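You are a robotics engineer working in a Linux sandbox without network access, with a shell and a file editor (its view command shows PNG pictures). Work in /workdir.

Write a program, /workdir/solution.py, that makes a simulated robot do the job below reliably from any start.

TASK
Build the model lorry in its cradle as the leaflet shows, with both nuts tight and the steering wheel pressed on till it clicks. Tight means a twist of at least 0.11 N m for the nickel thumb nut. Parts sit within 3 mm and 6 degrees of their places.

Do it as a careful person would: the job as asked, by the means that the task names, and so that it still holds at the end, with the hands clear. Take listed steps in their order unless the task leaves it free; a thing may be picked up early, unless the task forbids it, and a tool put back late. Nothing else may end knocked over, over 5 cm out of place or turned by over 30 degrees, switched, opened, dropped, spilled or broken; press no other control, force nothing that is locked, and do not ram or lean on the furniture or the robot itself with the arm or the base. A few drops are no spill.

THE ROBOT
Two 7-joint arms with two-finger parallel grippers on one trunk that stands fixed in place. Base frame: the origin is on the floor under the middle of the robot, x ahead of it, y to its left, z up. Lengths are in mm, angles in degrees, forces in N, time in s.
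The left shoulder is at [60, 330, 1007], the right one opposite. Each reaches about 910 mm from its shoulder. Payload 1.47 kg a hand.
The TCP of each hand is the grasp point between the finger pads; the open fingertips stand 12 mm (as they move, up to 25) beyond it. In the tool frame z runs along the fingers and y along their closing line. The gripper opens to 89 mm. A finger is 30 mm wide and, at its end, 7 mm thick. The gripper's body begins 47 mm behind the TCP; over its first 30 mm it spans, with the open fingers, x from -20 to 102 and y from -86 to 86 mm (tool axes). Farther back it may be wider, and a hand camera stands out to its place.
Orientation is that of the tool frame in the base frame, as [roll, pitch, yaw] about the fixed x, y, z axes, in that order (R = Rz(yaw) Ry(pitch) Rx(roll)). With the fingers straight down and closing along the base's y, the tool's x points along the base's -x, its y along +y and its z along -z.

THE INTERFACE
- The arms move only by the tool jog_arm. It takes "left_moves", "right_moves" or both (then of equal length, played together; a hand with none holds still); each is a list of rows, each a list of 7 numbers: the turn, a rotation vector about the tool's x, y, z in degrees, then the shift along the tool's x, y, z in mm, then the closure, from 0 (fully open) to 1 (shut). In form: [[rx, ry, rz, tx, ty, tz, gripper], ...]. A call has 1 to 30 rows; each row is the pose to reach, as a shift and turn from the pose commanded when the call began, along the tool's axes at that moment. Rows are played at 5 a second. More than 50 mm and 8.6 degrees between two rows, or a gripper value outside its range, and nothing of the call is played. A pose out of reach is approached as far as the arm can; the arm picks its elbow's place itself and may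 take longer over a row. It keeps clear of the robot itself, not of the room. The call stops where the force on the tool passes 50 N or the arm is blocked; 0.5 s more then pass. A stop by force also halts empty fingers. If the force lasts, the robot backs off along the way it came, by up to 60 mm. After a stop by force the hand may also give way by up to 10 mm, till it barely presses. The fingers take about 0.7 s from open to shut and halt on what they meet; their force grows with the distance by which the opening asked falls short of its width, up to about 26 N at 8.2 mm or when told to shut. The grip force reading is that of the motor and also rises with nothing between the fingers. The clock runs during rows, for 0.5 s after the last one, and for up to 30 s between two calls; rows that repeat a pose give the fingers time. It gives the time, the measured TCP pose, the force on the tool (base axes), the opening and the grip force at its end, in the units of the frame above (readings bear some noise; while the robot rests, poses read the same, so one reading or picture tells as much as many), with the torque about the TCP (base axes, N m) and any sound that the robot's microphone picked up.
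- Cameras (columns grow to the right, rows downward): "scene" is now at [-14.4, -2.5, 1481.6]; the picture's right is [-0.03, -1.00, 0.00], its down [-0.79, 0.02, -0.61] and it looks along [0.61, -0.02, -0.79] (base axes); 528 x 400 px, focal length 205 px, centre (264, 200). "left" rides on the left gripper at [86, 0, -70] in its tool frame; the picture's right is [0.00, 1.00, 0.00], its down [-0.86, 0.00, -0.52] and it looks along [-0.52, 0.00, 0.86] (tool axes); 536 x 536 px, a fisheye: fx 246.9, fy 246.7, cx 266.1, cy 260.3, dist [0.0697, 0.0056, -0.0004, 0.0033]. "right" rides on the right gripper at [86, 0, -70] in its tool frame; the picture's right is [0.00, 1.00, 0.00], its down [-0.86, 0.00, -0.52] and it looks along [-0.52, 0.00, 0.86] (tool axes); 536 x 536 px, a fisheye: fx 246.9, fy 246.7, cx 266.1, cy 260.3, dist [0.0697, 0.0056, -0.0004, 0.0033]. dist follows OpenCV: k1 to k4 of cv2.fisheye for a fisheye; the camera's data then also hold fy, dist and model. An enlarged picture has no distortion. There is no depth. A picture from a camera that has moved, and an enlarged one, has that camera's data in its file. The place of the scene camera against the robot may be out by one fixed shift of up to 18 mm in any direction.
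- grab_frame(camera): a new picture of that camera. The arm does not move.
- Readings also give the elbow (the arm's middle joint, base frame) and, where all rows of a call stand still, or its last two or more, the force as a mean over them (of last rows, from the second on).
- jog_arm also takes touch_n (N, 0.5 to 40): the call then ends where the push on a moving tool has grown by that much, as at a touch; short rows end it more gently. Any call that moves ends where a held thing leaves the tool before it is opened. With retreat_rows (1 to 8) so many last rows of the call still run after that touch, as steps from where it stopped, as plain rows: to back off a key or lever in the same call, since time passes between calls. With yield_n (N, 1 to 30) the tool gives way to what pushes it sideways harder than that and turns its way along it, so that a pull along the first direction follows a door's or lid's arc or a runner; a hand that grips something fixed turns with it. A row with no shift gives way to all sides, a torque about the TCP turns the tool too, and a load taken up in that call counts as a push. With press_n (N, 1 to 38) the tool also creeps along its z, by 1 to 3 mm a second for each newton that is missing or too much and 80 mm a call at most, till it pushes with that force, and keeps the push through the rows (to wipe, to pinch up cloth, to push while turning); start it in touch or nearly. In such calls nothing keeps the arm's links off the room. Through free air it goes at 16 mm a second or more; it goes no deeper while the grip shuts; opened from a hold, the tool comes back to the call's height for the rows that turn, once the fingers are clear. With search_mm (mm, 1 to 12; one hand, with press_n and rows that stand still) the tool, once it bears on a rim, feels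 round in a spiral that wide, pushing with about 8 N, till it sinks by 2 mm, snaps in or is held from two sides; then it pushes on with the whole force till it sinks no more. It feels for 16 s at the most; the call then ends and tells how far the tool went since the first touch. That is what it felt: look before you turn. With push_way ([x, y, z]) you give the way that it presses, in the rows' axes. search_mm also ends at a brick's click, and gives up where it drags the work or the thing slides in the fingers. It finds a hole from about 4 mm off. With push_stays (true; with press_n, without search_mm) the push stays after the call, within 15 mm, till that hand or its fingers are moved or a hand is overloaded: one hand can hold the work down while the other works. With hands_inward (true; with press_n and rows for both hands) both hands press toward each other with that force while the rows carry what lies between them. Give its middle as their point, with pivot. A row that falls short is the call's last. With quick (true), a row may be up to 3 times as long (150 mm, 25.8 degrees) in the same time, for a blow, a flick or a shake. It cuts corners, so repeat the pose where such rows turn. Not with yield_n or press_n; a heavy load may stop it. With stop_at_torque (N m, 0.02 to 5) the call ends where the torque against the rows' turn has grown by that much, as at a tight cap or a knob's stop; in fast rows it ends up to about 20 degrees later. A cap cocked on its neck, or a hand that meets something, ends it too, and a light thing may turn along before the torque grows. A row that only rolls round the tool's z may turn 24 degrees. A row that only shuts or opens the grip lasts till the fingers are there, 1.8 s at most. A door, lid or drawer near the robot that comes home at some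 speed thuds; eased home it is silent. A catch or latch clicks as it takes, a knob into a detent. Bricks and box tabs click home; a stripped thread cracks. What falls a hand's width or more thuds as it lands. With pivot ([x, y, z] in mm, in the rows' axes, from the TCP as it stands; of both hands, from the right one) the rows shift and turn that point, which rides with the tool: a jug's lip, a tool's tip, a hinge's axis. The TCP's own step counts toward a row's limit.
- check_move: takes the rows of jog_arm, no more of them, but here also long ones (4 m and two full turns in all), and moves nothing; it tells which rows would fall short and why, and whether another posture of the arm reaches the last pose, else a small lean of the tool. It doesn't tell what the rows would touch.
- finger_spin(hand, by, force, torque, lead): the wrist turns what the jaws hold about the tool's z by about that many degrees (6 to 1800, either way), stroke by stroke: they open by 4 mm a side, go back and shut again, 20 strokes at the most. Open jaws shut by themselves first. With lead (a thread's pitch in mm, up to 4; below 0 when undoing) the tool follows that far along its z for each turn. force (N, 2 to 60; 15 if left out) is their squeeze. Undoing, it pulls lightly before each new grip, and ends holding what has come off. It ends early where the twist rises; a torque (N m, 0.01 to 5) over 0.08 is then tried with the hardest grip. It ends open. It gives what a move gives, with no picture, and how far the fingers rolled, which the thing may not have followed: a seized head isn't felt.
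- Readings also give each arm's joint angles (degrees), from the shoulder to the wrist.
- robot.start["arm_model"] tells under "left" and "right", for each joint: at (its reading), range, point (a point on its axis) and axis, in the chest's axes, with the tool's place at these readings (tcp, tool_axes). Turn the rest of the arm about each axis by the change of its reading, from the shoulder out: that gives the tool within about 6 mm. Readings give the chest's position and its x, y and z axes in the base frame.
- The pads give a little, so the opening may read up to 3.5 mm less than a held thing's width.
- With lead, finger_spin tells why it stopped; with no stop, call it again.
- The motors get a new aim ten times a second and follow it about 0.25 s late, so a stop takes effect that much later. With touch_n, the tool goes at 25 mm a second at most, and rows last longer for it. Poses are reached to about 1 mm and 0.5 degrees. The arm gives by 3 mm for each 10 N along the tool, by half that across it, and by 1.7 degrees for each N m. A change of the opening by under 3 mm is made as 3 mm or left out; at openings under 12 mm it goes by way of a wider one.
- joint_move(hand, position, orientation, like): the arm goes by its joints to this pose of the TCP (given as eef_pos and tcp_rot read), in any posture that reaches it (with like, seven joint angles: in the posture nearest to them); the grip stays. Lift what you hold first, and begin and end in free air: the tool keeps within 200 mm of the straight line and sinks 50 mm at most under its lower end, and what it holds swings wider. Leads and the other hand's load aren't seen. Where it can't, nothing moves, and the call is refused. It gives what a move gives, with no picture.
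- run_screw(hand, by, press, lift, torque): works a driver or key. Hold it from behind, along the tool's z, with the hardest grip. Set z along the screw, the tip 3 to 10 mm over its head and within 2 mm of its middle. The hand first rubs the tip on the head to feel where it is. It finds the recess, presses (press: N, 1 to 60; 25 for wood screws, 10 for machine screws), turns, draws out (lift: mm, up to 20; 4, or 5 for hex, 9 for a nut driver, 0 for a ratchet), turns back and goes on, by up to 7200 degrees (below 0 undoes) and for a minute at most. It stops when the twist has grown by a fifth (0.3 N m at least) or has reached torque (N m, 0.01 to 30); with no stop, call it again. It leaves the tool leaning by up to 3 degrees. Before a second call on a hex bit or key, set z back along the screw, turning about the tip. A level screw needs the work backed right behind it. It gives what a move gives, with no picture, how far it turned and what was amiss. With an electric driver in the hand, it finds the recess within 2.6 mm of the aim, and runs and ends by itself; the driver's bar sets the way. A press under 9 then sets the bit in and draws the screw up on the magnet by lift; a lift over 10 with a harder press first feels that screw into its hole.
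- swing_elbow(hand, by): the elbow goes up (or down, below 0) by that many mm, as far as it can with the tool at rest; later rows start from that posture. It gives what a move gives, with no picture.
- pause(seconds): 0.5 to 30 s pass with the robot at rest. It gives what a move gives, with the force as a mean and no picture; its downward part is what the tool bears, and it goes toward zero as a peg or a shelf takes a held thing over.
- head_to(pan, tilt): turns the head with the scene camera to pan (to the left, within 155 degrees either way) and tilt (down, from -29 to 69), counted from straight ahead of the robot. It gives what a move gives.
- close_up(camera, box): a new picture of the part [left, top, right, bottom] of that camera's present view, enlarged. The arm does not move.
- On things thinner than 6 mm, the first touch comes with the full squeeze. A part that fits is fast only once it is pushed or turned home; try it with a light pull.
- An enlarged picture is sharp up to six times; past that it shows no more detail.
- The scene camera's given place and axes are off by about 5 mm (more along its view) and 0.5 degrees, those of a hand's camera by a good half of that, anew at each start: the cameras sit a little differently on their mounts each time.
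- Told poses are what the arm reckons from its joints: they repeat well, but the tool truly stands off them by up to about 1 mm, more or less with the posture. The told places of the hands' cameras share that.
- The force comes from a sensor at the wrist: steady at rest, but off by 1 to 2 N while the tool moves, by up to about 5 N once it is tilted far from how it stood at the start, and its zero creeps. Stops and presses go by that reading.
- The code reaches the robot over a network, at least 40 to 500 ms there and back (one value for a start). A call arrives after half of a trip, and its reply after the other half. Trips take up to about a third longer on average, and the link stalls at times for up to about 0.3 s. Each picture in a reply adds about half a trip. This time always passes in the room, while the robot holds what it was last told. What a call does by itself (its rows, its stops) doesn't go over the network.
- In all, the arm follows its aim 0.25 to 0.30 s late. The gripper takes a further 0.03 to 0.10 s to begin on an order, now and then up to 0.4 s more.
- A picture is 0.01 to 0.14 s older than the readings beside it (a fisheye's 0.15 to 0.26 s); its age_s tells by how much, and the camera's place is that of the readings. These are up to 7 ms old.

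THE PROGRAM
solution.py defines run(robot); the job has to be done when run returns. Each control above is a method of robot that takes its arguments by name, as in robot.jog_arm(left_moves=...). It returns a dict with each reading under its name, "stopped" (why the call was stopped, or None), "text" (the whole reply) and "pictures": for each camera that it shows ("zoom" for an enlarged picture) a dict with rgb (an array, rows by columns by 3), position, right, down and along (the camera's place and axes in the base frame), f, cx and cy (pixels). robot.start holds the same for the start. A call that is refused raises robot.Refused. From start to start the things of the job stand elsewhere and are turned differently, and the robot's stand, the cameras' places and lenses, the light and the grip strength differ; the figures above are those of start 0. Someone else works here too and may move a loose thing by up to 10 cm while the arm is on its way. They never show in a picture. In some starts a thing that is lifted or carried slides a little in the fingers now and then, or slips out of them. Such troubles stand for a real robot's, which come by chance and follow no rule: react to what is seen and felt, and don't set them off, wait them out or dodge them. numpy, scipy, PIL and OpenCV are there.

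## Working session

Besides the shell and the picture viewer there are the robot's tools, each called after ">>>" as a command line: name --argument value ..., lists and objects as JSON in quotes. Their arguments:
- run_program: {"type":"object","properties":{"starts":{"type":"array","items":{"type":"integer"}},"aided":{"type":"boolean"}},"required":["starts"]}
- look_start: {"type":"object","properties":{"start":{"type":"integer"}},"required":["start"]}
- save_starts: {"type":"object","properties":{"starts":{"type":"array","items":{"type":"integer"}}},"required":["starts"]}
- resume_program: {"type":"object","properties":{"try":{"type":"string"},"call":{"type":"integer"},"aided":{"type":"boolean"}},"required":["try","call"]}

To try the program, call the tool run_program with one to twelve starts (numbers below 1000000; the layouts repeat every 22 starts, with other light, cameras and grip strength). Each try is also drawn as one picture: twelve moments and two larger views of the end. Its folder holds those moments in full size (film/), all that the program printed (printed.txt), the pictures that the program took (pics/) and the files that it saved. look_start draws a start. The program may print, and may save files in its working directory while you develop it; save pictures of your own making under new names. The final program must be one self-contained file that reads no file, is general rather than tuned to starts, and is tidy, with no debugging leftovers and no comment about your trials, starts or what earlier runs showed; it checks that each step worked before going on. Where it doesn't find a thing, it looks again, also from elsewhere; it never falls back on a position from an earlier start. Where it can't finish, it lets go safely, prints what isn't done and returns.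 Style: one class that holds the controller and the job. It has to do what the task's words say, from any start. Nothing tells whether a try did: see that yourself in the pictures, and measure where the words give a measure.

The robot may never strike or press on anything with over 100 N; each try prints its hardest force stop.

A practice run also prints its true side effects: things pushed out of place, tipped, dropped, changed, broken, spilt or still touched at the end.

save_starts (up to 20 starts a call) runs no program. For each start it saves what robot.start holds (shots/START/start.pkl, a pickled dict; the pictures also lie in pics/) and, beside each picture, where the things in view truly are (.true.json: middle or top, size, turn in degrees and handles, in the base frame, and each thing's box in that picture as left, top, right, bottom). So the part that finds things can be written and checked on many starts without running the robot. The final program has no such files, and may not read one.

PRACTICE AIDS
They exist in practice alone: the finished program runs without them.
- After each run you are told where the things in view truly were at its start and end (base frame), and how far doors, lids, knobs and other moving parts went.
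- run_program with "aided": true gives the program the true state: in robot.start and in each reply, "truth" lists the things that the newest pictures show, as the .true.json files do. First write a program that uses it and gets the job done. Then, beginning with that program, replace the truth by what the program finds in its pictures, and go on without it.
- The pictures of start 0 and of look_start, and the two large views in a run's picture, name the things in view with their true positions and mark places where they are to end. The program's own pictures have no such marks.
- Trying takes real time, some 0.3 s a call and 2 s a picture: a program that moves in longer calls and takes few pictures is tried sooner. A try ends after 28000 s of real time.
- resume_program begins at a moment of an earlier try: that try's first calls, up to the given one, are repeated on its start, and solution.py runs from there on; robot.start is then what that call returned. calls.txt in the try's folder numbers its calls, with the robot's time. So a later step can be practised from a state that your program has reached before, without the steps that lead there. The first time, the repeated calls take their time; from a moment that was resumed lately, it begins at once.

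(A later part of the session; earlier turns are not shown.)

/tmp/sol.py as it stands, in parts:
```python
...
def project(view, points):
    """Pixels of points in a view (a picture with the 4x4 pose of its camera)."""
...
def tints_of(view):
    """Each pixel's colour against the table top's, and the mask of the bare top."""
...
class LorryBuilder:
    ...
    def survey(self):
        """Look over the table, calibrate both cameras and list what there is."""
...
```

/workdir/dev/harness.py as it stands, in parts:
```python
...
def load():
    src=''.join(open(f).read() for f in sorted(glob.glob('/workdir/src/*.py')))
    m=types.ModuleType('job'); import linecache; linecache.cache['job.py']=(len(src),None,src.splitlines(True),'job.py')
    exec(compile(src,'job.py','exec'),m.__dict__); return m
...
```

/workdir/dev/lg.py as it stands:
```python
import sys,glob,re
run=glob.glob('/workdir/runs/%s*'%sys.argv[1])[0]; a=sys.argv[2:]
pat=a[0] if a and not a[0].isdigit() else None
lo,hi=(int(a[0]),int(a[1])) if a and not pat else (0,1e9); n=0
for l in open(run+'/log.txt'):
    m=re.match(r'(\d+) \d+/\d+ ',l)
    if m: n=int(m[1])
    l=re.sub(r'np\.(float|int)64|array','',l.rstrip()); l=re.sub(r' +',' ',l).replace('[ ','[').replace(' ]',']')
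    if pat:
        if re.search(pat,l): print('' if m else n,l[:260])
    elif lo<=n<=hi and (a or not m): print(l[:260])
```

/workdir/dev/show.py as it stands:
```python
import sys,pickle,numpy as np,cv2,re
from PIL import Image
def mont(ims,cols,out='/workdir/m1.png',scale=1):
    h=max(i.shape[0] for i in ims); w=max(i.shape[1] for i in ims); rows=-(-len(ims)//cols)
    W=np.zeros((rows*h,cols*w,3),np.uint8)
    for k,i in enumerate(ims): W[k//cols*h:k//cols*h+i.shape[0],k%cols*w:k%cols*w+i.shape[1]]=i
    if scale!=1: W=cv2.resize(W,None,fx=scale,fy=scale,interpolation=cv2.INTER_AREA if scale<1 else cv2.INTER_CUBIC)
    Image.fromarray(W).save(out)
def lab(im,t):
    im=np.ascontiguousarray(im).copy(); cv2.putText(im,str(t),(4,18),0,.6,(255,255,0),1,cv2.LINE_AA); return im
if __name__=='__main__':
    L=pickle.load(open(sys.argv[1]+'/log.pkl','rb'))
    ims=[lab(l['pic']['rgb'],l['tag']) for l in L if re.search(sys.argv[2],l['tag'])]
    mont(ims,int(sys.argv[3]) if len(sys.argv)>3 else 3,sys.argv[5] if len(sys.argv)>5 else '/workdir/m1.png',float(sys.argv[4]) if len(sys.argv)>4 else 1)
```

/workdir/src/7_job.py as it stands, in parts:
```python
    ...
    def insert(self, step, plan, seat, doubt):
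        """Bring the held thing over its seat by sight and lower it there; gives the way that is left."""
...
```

>>> run_program --starts '[1,2,5,6,16,20]'

```text
start 1: the program ran to its end; ended at 730 s after 385 calls; force stops 0; side effects: none; picture: runs/036_start1/film.png
truly, at the start (base frame, mm): wheel set middle [319.0, 221.0, 759.0], turned -47.0 degrees; wheel set middle [335.0, 139.0, 759.0], turned -34.0 degrees; wheel set middle [405.0, 61.0, 759.0], turned -55.0 degrees; lorry chassis middle [562.0, -24.0, 767.0], turned -50.0 degrees; brass radiator middle [417.0, 144.0, 757.0], turned -136.0 degrees; teal bonnet middle [560.0, 374.0, 755.0], turned -154.0 degrees; red seat middle [408.0, 219.0, 753.0], turned 164.0 degrees; cream cab middle [454.0, 309.0, 769.0], turned 21.0 degrees; teal cab roof middle [611.0, 248.0, 747.0], turned -80.0 degrees; load bed middle [668.0, -194.0, 753.0], turned 12.0 degrees; side board middle [747.0, -129.0, 758.0], turned -41.0 degrees; side board middle [771.0, -102.0, 758.0], turned -41.0 degrees; end board middle [794.0, -75.0, 758.0], turned -41.0 degrees; end board middle [818.0, -48.0, 758.0], turned -41.0 degrees; steering wheel middle [443.0, 190.0, 744.0], turned -53.0 degrees; nickel thumb nut middle [526.0, 232.0, 745.0], turned -142.0 degrees
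truly, at the end (base frame, mm): wheel set middle [610.0, 72.0, 769.0], turned -45.0 degrees; wheel set middle [544.0, 139.0, 769.0], turned -45.0 degrees; wheel set middle [641.0, 41.0, 769.0], turned -44.0 degrees; lorry chassis middle [591.0, 89.0, 792.0], turned -44.0 degrees; brass radiator middle [417.0, 144.0, 757.0], turned -136.0 degrees; teal bonnet middle [560.0, 374.0, 755.0], turned -154.0 degrees; red seat middle [408.0, 219.0, 753.0], turned 164.0 degrees; cream cab middle [454.0, 309.0, 769.0], turned 21.0 degrees; teal cab roof middle [611.0, 248.0, 747.0], turned -80.0 degrees; load bed middle [624.0, 54.0, 801.0], turned -43.0 degrees; side board middle [747.0, -129.0, 758.0], turned -41.0 degrees; side board middle [771.0, -102.0, 758.0], turned -41.0 degrees; end board middle [794.0, -75.0, 758.0], turned -41.0 degrees; end board middle [818.0, -48.0, 758.0], turned -41.0 degrees; steering wheel middle [443.0, 190.0, 744.0], turned -53.0 degrees; nickel thumb nut middle [643.0, 36.0, 803.0], turned -110.0 degrees
Setback: the nut does not sit right.
Setback: the fingers met something beside the nut.
Setback: the nut does not sit right.
Setback: the fingers met something beside the nut.
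Setback: the fingers met something beside the nut.
Setback: the fingers met something beside the nut.
Setback: the fingers met something beside the nut.
Setback: the fingers met something beside the nut.
Setback: the fingers met something beside the nut.
Giving up: the nut could not be fitted.
Not done: 1 x nut, 2 x end board, 2 x side board, 1 x seat, 1 x bonnet, 1 x radiator, 1 x steering wheel, 1 x cab, 1 x roof.

start 2: the program ran to its end; ended at 268 s after 136 calls; force stops 0; side effects: none; picture: runs/036_start2/film.png
truly, at the start (base frame, mm): wheel set middle [294.0, -47.0, 759.0], turned 19.0 degrees; wheel set middle [381.0, 11.0, 759.0], turned 98.0 degrees; wheel set middle [542.0, -229.0, 759.0], turned -173.0 degrees; lorry chassis middle [292.0, -315.0, 767.0], turned -123.0 degrees; brass radiator middle [347.0, -138.0, 757.0], turned 110.0 degrees; teal bonnet middle [405.0, -148.0, 755.0], turned 70.0 degrees; red seat middle [720.0, -87.0, 753.0], turned -109.0 degrees; cream cab middle [523.0, -91.0, 769.0], turned -20.0 degrees; teal cab roof middle [453.0, -59.0, 747.0], turned 8.0 degrees; load bed middle [328.0, -656.0, 753.0], turned 19.0 degrees; side board middle [447.0, -569.0, 758.0], turned -93.0 degrees; side board middle [483.0, -571.0, 758.0], turned -93.0 degrees; end board middle [519.0, -572.0, 758.0], turned -93.0 degrees; end board middle [555.0, -574.0, 758.0], turned -93.0 degrees; steering wheel middle [362.0, -72.0, 744.0], turned 131.0 degrees; nickel thumb nut middle [299.0, -441.0, 745.0], turned 120.0 degrees
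truly, at the end (base frame, mm): wheel set middle [432.0, -373.0, 769.0], turned -90.0 degrees; wheel set middle [433.0, -237.0, 769.0], turned 90.0 degrees; wheel set middle [433.0, -330.0, 769.0], turned -90.0 degrees; lorry chassis middle [319.0, -325.0, 767.0], turned -119.0 degrees; brass radiator middle [347.0, -138.0, 757.0], turned 110.0 degrees; teal bonnet middle [405.0, -148.0, 755.0], turned 70.0 degrees; red seat middle [720.0, -87.0, 753.0], turned -109.0 degrees; cream cab middle [523.0, -91.0, 769.0], turned -20.0 degrees; teal cab roof middle [453.0, -59.0, 747.0], turned 8.0 degrees; load bed middle [328.0, -656.0, 753.0], turned 19.0 degrees; side board middle [447.0, -569.0, 758.0], turned -93.0 degrees; side board middle [483.0, -571.0, 758.0], turned -93.0 degrees; end board middle [519.0, -572.0, 758.0], turned -93.0 degrees; end board middle [555.0, -574.0, 758.0], turned -93.0 degrees; steering wheel middle [362.0, -72.0, 744.0], turned 131.0 degrees; nickel thumb nut middle [299.0, -441.0, 745.0], turned 120.0 degrees
SLIP chassis 135
EXC RuntimeError('slip')

start 5: the program ran to its end; ended at 1084 s after 544 calls; force stops 0; side effects: none; picture: runs/036_start5/film.png
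truly, at the start (base frame, mm): wheel set middle [411.0, -91.0, 759.0], turned -84.0 degrees; wheel set middle [281.0, -92.0, 759.0], turned -97.0 degrees; wheel set middle [315.0, -186.0, 759.0], turned -67.0 degrees; lorry chassis middle [298.0, -337.0, 767.0], turned -90.0 degrees; brass radiator middle [237.0, -159.0, 757.0], turned 176.0 degrees; teal bonnet middle [558.0, -267.0, 755.0], turned -37.0 degrees; red seat middle [231.0, -348.0, 753.0], turned 135.0 degrees; cream cab middle [578.0, -78.0, 769.0], turned -141.0 degrees; teal cab roof middle [523.0, -192.0, 747.0], turned -92.0 degrees; load bed middle [324.0, -582.0, 753.0], turned -118.0 degrees; side board middle [427.0, -591.0, 758.0], turned -72.0 degrees; side board middle [461.0, -580.0, 758.0], turned -72.0 degrees; end board middle [495.0, -568.0, 758.0], turned -72.0 degrees; end board middle [529.0, -557.0, 758.0], turned -72.0 degrees; steering wheel middle [365.0, -33.0, 744.0], turned -117.0 degrees; nickel thumb nut middle [384.0, -717.0, 745.0], turned 180.0 degrees
truly, at the end (base frame, mm): wheel set middle [433.0, -381.0, 769.0], turned -90.0 degrees; wheel set middle [432.0, -287.0, 769.0], turned -90.0 degrees; wheel set middle [432.0, -424.0, 769.0], turned -90.0 degrees; lorry chassis middle [433.0, -355.0, 789.0], turned -90.0 degrees; brass radiator middle [433.0, -260.0, 802.0], turned -89.0 degrees; teal bonnet middle [433.0, -285.0, 800.0], turned 90.0 degrees; red seat middle [433.0, -336.0, 798.0], turned -90.0 degrees; cream cab middle [432.0, -326.0, 808.0], turned -90.0 degrees; teal cab roof middle [432.0, -326.0, 838.0], turned -89.0 degrees; load bed middle [433.0, -403.0, 798.0], turned 90.0 degrees; side board middle [407.0, -402.0, 809.0], turned -90.0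 degrees; side board middle [459.0, -403.0, 809.0], turned 90.0 degrees; end board middle [433.0, -351.0, 809.0], turned 0.0 degrees; end board middle [433.0, -454.0, 809.0], turned 0.0 degrees; steering wheel middle [433.0, -317.0, 812.0], turned 49.0 degrees; nickel thumb nut middle [433.0, -377.0, 800.0], turned -91.0 degrees
Setback: the left arm was stopped on its way.
The lorry is built.

start 6: the program ran to its end; ended at 779 s after 405 calls; force stops 0; side effects: none; picture: runs/036_start6/film.png
truly, at the start (base frame, mm): wheel set middle [490.0, 214.0, 759.0], turned 95.0 degrees; wheel set middle [577.0, 287.0, 759.0], turned -13.0 degrees; wheel set middle [502.0, 43.0, 759.0], turned -49.0 degrees; lorry chassis middle [703.0, 88.0, 768.0], turned -56.0 degrees; brass radiator middle [594.0, 176.0, 757.0], turned -72.0 degrees; teal bonnet middle [540.0, -169.0, 755.0], turned -50.0 degrees; red seat middle [665.0, 282.0, 753.0], turned 41.0 degrees; cream cab middle [734.0, 245.0, 769.0], turned 155.0 degrees; teal cab roof middle [827.0, 262.0, 747.0], turned -23.0 degrees; load bed middle [532.0, -324.0, 753.0], turned -138.0 degrees; side board middle [631.0, -206.0, 758.0], turned -96.0 degrees; side board middle [667.0, -209.0, 758.0], turned -96.0 degrees; end board middle [703.0, -213.0, 758.0], turned -96.0 degrees; end board middle [739.0, -217.0, 758.0], turned -96.0 degrees; steering wheel middle [718.0, -98.0, 744.0], turned 37.0 degrees; nickel thumb nut middle [809.0, -69.0, 745.0], turned -119.0 degrees
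truly, at the end (base frame, mm): wheel set middle [632.0, -31.0, 769.0], turned 90.0 degrees; wheel set middle [632.0, 63.0, 769.0], turned -90.0 degrees; wheel set middle [632.0, -74.0, 769.0], turned -90.0 degrees; lorry chassis middle [632.0, -5.0, 789.0], turned -89.0 degrees; brass radiator middle [594.0, 176.0, 757.0], turned -72.0 degrees; teal bonnet middle [540.0, -169.0, 755.0], turned -50.0 degrees; red seat middle [665.0, 282.0, 753.0], turned 41.0 degrees; cream cab middle [734.0, 245.0, 769.0], turned 155.0 degrees; teal cab roof middle [827.0, 262.0, 747.0], turned -23.0 degrees; load bed middle [632.0, -53.0, 798.0], turned -89.0 degrees; side board middle [631.0, -206.0, 758.0], turned -96.0 degrees; side board middle [667.0, -209.0, 758.0], turned -96.0 degrees; end board middle [703.0, -213.0, 758.0], turned -96.0 degrees; end board middle [739.0, -217.0, 758.0], turned -96.0 degrees; steering wheel middle [718.0, -98.0, 744.0], turned 37.0 degrees; nickel thumb nut middle [632.0, -79.0, 805.0], turned -31.0 degrees
Setback: the wheel set is not where it was.
Setback: the nut does not sit right.
Setback: the nut is not seen on its seat.
Setback: the fingers met something beside a nut.
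Setback: the fingers met something beside a nut.
Setback: the fingers met something beside a nut.
Setback: the fingers met something beside a nut.
Setback: the fingers met something beside a nut.
Setback: the fingers met something beside a nut.
Setback: the fingers met something beside a nut.
Setback: the fingers met something beside a nut.
Giving up: the nut could not be fitted.
Not done: 2 x nut, 2 x end board, 2 x side board, 1 x seat, 1 x bonnet, 1 x radiator, 1 x steering wheel, 1 x cab, 1 x roof.

start 16: the program ran to its end; ended at 786 s after 439 calls; force stops 0; side effects: none; picture: runs/036_start16/film.png
truly, at the start (base frame, mm): wheel set middle [342.0, 120.0, 759.0], turned -104.0 degrees; wheel set middle [341.0, 265.0, 759.0], turned 133.0 degrees; wheel set middle [567.0, 290.0, 759.0], turned 1.0 degrees; lorry chassis middle [563.0, -43.0, 767.0], turned -47.0 degrees; brass radiator middle [415.0, 18.0, 757.0], turned -122.0 degrees; teal bonnet middle [666.0, 184.0, 755.0], turned 168.0 degrees; red seat middle [442.0, 131.0, 753.0], turned 121.0 degrees; cream cab middle [541.0, 434.0, 769.0], turned -118.0 degrees; teal cab roof middle [413.0, 230.0, 747.0], turned -88.0 degrees; load bed middle [709.0, -196.0, 753.0], turned -38.0 degrees; side board middle [795.0, -101.0, 758.0], turned -17.0 degrees; side board middle [806.0, -66.0, 758.0], turned -17.0 degrees; end board middle [817.0, -32.0, 758.0], turned -17.0 degrees; end board middle [828.0, 2.0, 758.0], turned -17.0 degrees; steering wheel middle [503.0, 230.0, 744.0], turned 77.0 degrees; nickel thumb nut middle [590.0, -196.0, 745.0], turned -156.0 degrees
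truly, at the end (base frame, mm): wheel set middle [342.0, 120.0, 759.0], turned -104.0 degrees; wheel set middle [341.0, 265.0, 759.0], turned 133.0 degrees; wheel set middle [567.0, 290.0, 759.0], turned 1.0 degrees; lorry chassis middle [563.0, -43.0, 767.0], turned -47.0 degrees; brass radiator middle [415.0, 18.0, 757.0], turned -122.0 degrees; teal bonnet middle [666.0, 184.0, 755.0], turned 168.0 degrees; red seat middle [442.0, 131.0, 753.0], turned 121.0 degrees; cream cab middle [541.0, 434.0, 769.0], turned -118.0 degrees; teal cab roof middle [413.0, 230.0, 747.0], turned -88.0 degrees; load bed middle [709.0, -196.0, 753.0], turned -38.0 degrees; side board middle [795.0, -101.0, 758.0], turned -17.0 degrees; side board middle [806.0, -66.0, 758.0], turned -17.0 degrees; end board middle [817.0, -32.0, 758.0], turned -17.0 degrees; end board middle [828.0, 2.0, 758.0], turned -17.0 degrees; steering wheel middle [503.0, 230.0, 744.0], turned 77.0 degrees; nickel thumb nut middle [590.0, -196.0, 745.0], turned -156.0 degrees
Setback: a wheel set was not found.
Setback: a wheel set was not found.
Setback: a wheel set was not found.
Setback: a wheel set was not found.
Setback: a wheel set was not found.
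Setback: a wheel set was not found.
Setback: a wheel set was not found.
Setback: a wheel set was not found.
Setback: a wheel set was not found.
Setback: a wheel set was not found.
Setback: a wheel set was not found.
Setback: a wheel set was not found.
Setback: a wheel set was not found.
Setback: a wheel set was not found.
Giving up: the wheel set could not be fitted.
Not done: 3 x wheel set, 1 x chassis, 1 x load bed, 2 x nut, 2 x end board, 2 x side board, 1 x seat, 1 x bonnet, 1 x radiator, 1 x steering wheel, 1 x cab, 1 x roof.

start 20: the program ran to its end; ended at 215 s after 80 calls; force stops 0; side effects: none; picture: runs/036_start20/film.png
truly, at the start (base frame, mm): wheel set middle [399.0, 263.0, 759.0], turned -141.0 degrees; wheel set middle [467.0, 116.0, 759.0], turned -81.0 degrees; wheel set middle [644.0, -81.0, 759.0], turned 28.0 degrees; lorry chassis middle [392.0, -51.0, 767.0], turned -108.0 degrees; brass radiator middle [589.0, 143.0, 757.0], turned -85.0 degrees; teal bonnet middle [659.0, 128.0, 755.0], turned -167.0 degrees; red seat middle [595.0, 273.0, 753.0], turned 82.0 degrees; cream cab middle [504.0, 228.0, 769.0], turned -135.0 degrees; teal cab roof middle [833.0, 180.0, 747.0], turned -101.0 degrees; load bed middle [392.0, -232.0, 753.0], turned -90.0 degrees; side board middle [527.0, -230.0, 758.0], turned -99.0 degrees; side board middle [563.0, -236.0, 758.0], turned -99.0 degrees; end board middle [598.0, -241.0, 758.0], turned -99.0 degrees; end board middle [634.0, -247.0, 758.0], turned -99.0 degrees; steering wheel middle [566.0, 180.0, 744.0], turned -142.0 degrees; nickel thumb nut middle [629.0, 63.0, 745.0], turned -87.0 degrees
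truly, at the end (base frame, mm): wheel set middle [398.0, 264.0, 759.0], turned -141.0 degrees; wheel set middle [467.0, 116.0, 759.0], turned -81.0 degrees; wheel set middle [644.0, -81.0, 759.0], turned 28.0 degrees; lorry chassis middle [392.0, -51.0, 767.0], turned -108.0 degrees; brass radiator middle [589.0, 143.0, 757.0], turned -85.0 degrees; teal bonnet middle [659.0, 128.0, 755.0], turned -167.0 degrees; red seat middle [595.0, 273.0, 753.0], turned 82.0 degrees; cream cab middle [504.0, 228.0, 769.0], turned -135.0 degrees; teal cab roof middle [833.0, 180.0, 747.0], turned -101.0 degrees; load bed middle [392.0, -232.0, 753.0], turned -90.0 degrees; side board middle [527.0, -230.0, 758.0], turned -99.0 degrees; side board middle [563.0, -236.0, 758.0], turned -99.0 degrees; end board middle [598.0, -241.0, 758.0], turned -99.0 degrees; end board middle [634.0, -247.0, 758.0], turned -99.0 degrees; steering wheel middle [566.0, 180.0, 744.0], turned -142.0 degrees; nickel thumb nut middle [629.0, 63.0, 745.0], turned -87.0 degrees
SLIP wheel set 79
EXC RuntimeError('slip')
```

```bash
cd /workdir; python3 dev/sum.py 036
```

```text
036_start1 385 calls | 263 SETBACK the nut does not sit right; 273 SETBACK the fingers met something beside the nut; 284 low lorry  nut 0.39; 288 low lorry  nut 0.40; 329 nut sides 8 left 1.6; 331 low placed nut 0.42; 331 SETBACK the nut does not sit right; 336 low refit  nut 0.41; 341 SETBACK the fingers met something beside the nut; 349 SETBACK the fingers met something beside the nut; 357 SETBACK the fingers met something beside the nut; 365 SETBACK the fingers met something beside the nut; 373 SETBACK the fingers met something beside the nut; 381 SETBACK the fingers met something beside the nut | FINISHED ['1 x nut', '2 x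 end board', '2 x side board', '1 x
036_start16 439 calls | 96 SETBACK a wheel set was not found; 122 SETBACK a wheel set was not found; 148 SETBACK a wheel set was not found; 174 SETBACK a wheel set was not found; 200 SETBACK a wheel set was not found; 226 SETBACK a wheel set was not found; 252 SETBACK a wheel set was not found; 278 SETBACK a wheel set was not found; 304 SETBACK a wheel set was not found; 330 SETBACK a wheel set was not found; 356 SETBACK a wheel set was not found; 382 SETBACK a wheel set was not found; 408 SETBACK a wheel set was not found; 434 SETBACK a wheel set was not found | FINISHED ['3 x wheel set', '1 x chassis', '1 x load bed', '2
036_start2 135 calls | 135 SLIP chassis | 
036_start20 79 calls | 79 SLIP wheel set | 
036_start5 544 calls | 386 noplan seat; 391 REACH row 22 (row 22: the arm would meet the other arm; short by 9.0 mm and 1.0 degrees)'}; 391 SETBACK the left arm was stopped on its way; 392 noplan seat | FINISHED []
036_start6 405 calls | 116 low refit  wheel set 0.04; 116 SETBACK the wheel set is not where it was; 209 SETBACK the nut does not sit right; 233 low placed nut 0.13; 233 SETBACK the nut is not seen on its seat; 280 slid nut 1.41; 313 nut sides 6 left 3.1; 348 nut sides 6 left -0.8; 358 SETBACK the fingers met something beside a nut; 364 SETBACK the fingers met something beside a nut; 370 SETBACK the fingers met something beside a nut; 376 SETBACK the fingers met something beside a nut; 382 SETBACK the fingers met something beside a nut; 388 SETBACK the fingers met something beside a nut; 394 SETBACK the fingers met something beside a nut; 400 SETBACK the fingers met something beside a nut | FINISHED ['2 x nut', '2 x end board', '2 x side board', '1 x
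```

```bash
cd /workdir; python3 dev/lg.py 036_start16 'found|cradle|^cal' | cut -c1-120; cat > /tmp/a.py <<'EOF'
import sys,pickle,cv2; sys.path.insert(0,'/workdir/dev')
import harness,numpy as np
from show import mont
J=harness.load()
views,cr=pickle.load(open('/workdir/runs/036_start16/survey.pkl','rb'))
ims=[]
for h,v in views[1::2]:
    t,bare=J.tints_of(v); px=J.project(v,[(342,120,759),(341,265,759)])
    if ((px>0)&(px<500)).all(1).any():
        c=cv2.inRange(t,*J.COLOURS['black']); o=v.rgb.copy(); o[bare]=(0,255,0); o[c>0]=(255,0,0); ims+=[v.rgb,o]
        dark=(t[...,2]<-0.5); print(h,np.percentile(t[dark],[5,25,50,75,95],axis=0).round(2).tolist(),np.median(v.rgb[bare],axis=0))
mont(ims[:4],4,scale=0.75)
EOF
python3 /tmp/a.py
```

```text
0 cradle [589.99 90.64 738.43] 134.84842788349255 0.44544154313937384
51 cal left [-1.3 1.25 0.21 -0.02 0.1 0.3 592.12 91.75 134.88] 740.0834734994365 rms [0.07 0.06 0.4]
70 cal right [1.11 1.4 -0.13 0.07 -0.06 -0.24 591.19 90.49 135.05] 739.5184557774419 rms [0.15 0.07 0.29]
70 found load bed [708.76 -195.05 740.08] 142.0 0.98
70 found chassis [563.02 -42.14 740.08] 133.3 0.88
70 found nut [503.62 -60.91 740.08] -0.0 0.83
70 found nut [589.9 -194.29 740.08] -0.0 0.73
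70 found board holder [810.06 -48.05 740.08] 162.7 0.7
96 SETBACK a wheel set was not found
122 SETBACK a wheel set was not found
148 SETBACK a wheel set was not found
174 SETBACK a wheel set was not found
200 SETBACK a wheel set was not found
226 SETBACK a wheel set was not found
252 SETBACK a wheel set was not found
278 SETBACK a wheel set was not found
304 SETBACK a wheel set was not found
330 SETBACK a wheel set was not found
356 SETBACK a wheel set was not found
382 SETBACK a wheel set was not found
408 SETBACK a wheel set was not found
434 SETBACK a wheel set was not found
left [[0.22, -0.32, -1.57], [0.41, -0.27, -0.89], [0.59, -0.2, -0.77], [0.63, -0.05, -0.7], [0.67, 0.0, -0.56]] [103. 144. 130.]
```

```bash
cd /workdir && ls && wc -l src/*.py && ls dev
```

```text
dev
m1.png
m2.png
pics
runs
shots
solution.py
src
src_v1
start0
  324 src/1_geo.py
  167 src/2_parts.py
  155 src/3_see.py
  164 src/4_plan.py
  172 src/5_class.py
  152 src/6_survey.py
  433 src/7_job.py
 1567 total
ABORT
__pycache__
build.py
cal0.py
close.pkl
col0.py
cradles.pkl
dbg.py
det0.py
dims.py
dims2.py
ed.py
find0.py
geo.py
harness.py
lg.py
lib0.py
lib1.py
mdl.py
meas.py
obs0.py
ortho0.py
plan0.py
show.py
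stat0.py
sum.py
survey12.pkl
survey15.pkl
survey17.pkl
survey2.pkl
survey20.pkl
survey5.pkl
survey6.pkl
survey7.pkl
survey9.pkl
world12.pkl
world15.pkl
world17.pkl
world2.pkl
world20.pkl
world5.pkl
world6.pkl
world7.pkl
wrap.sh
```

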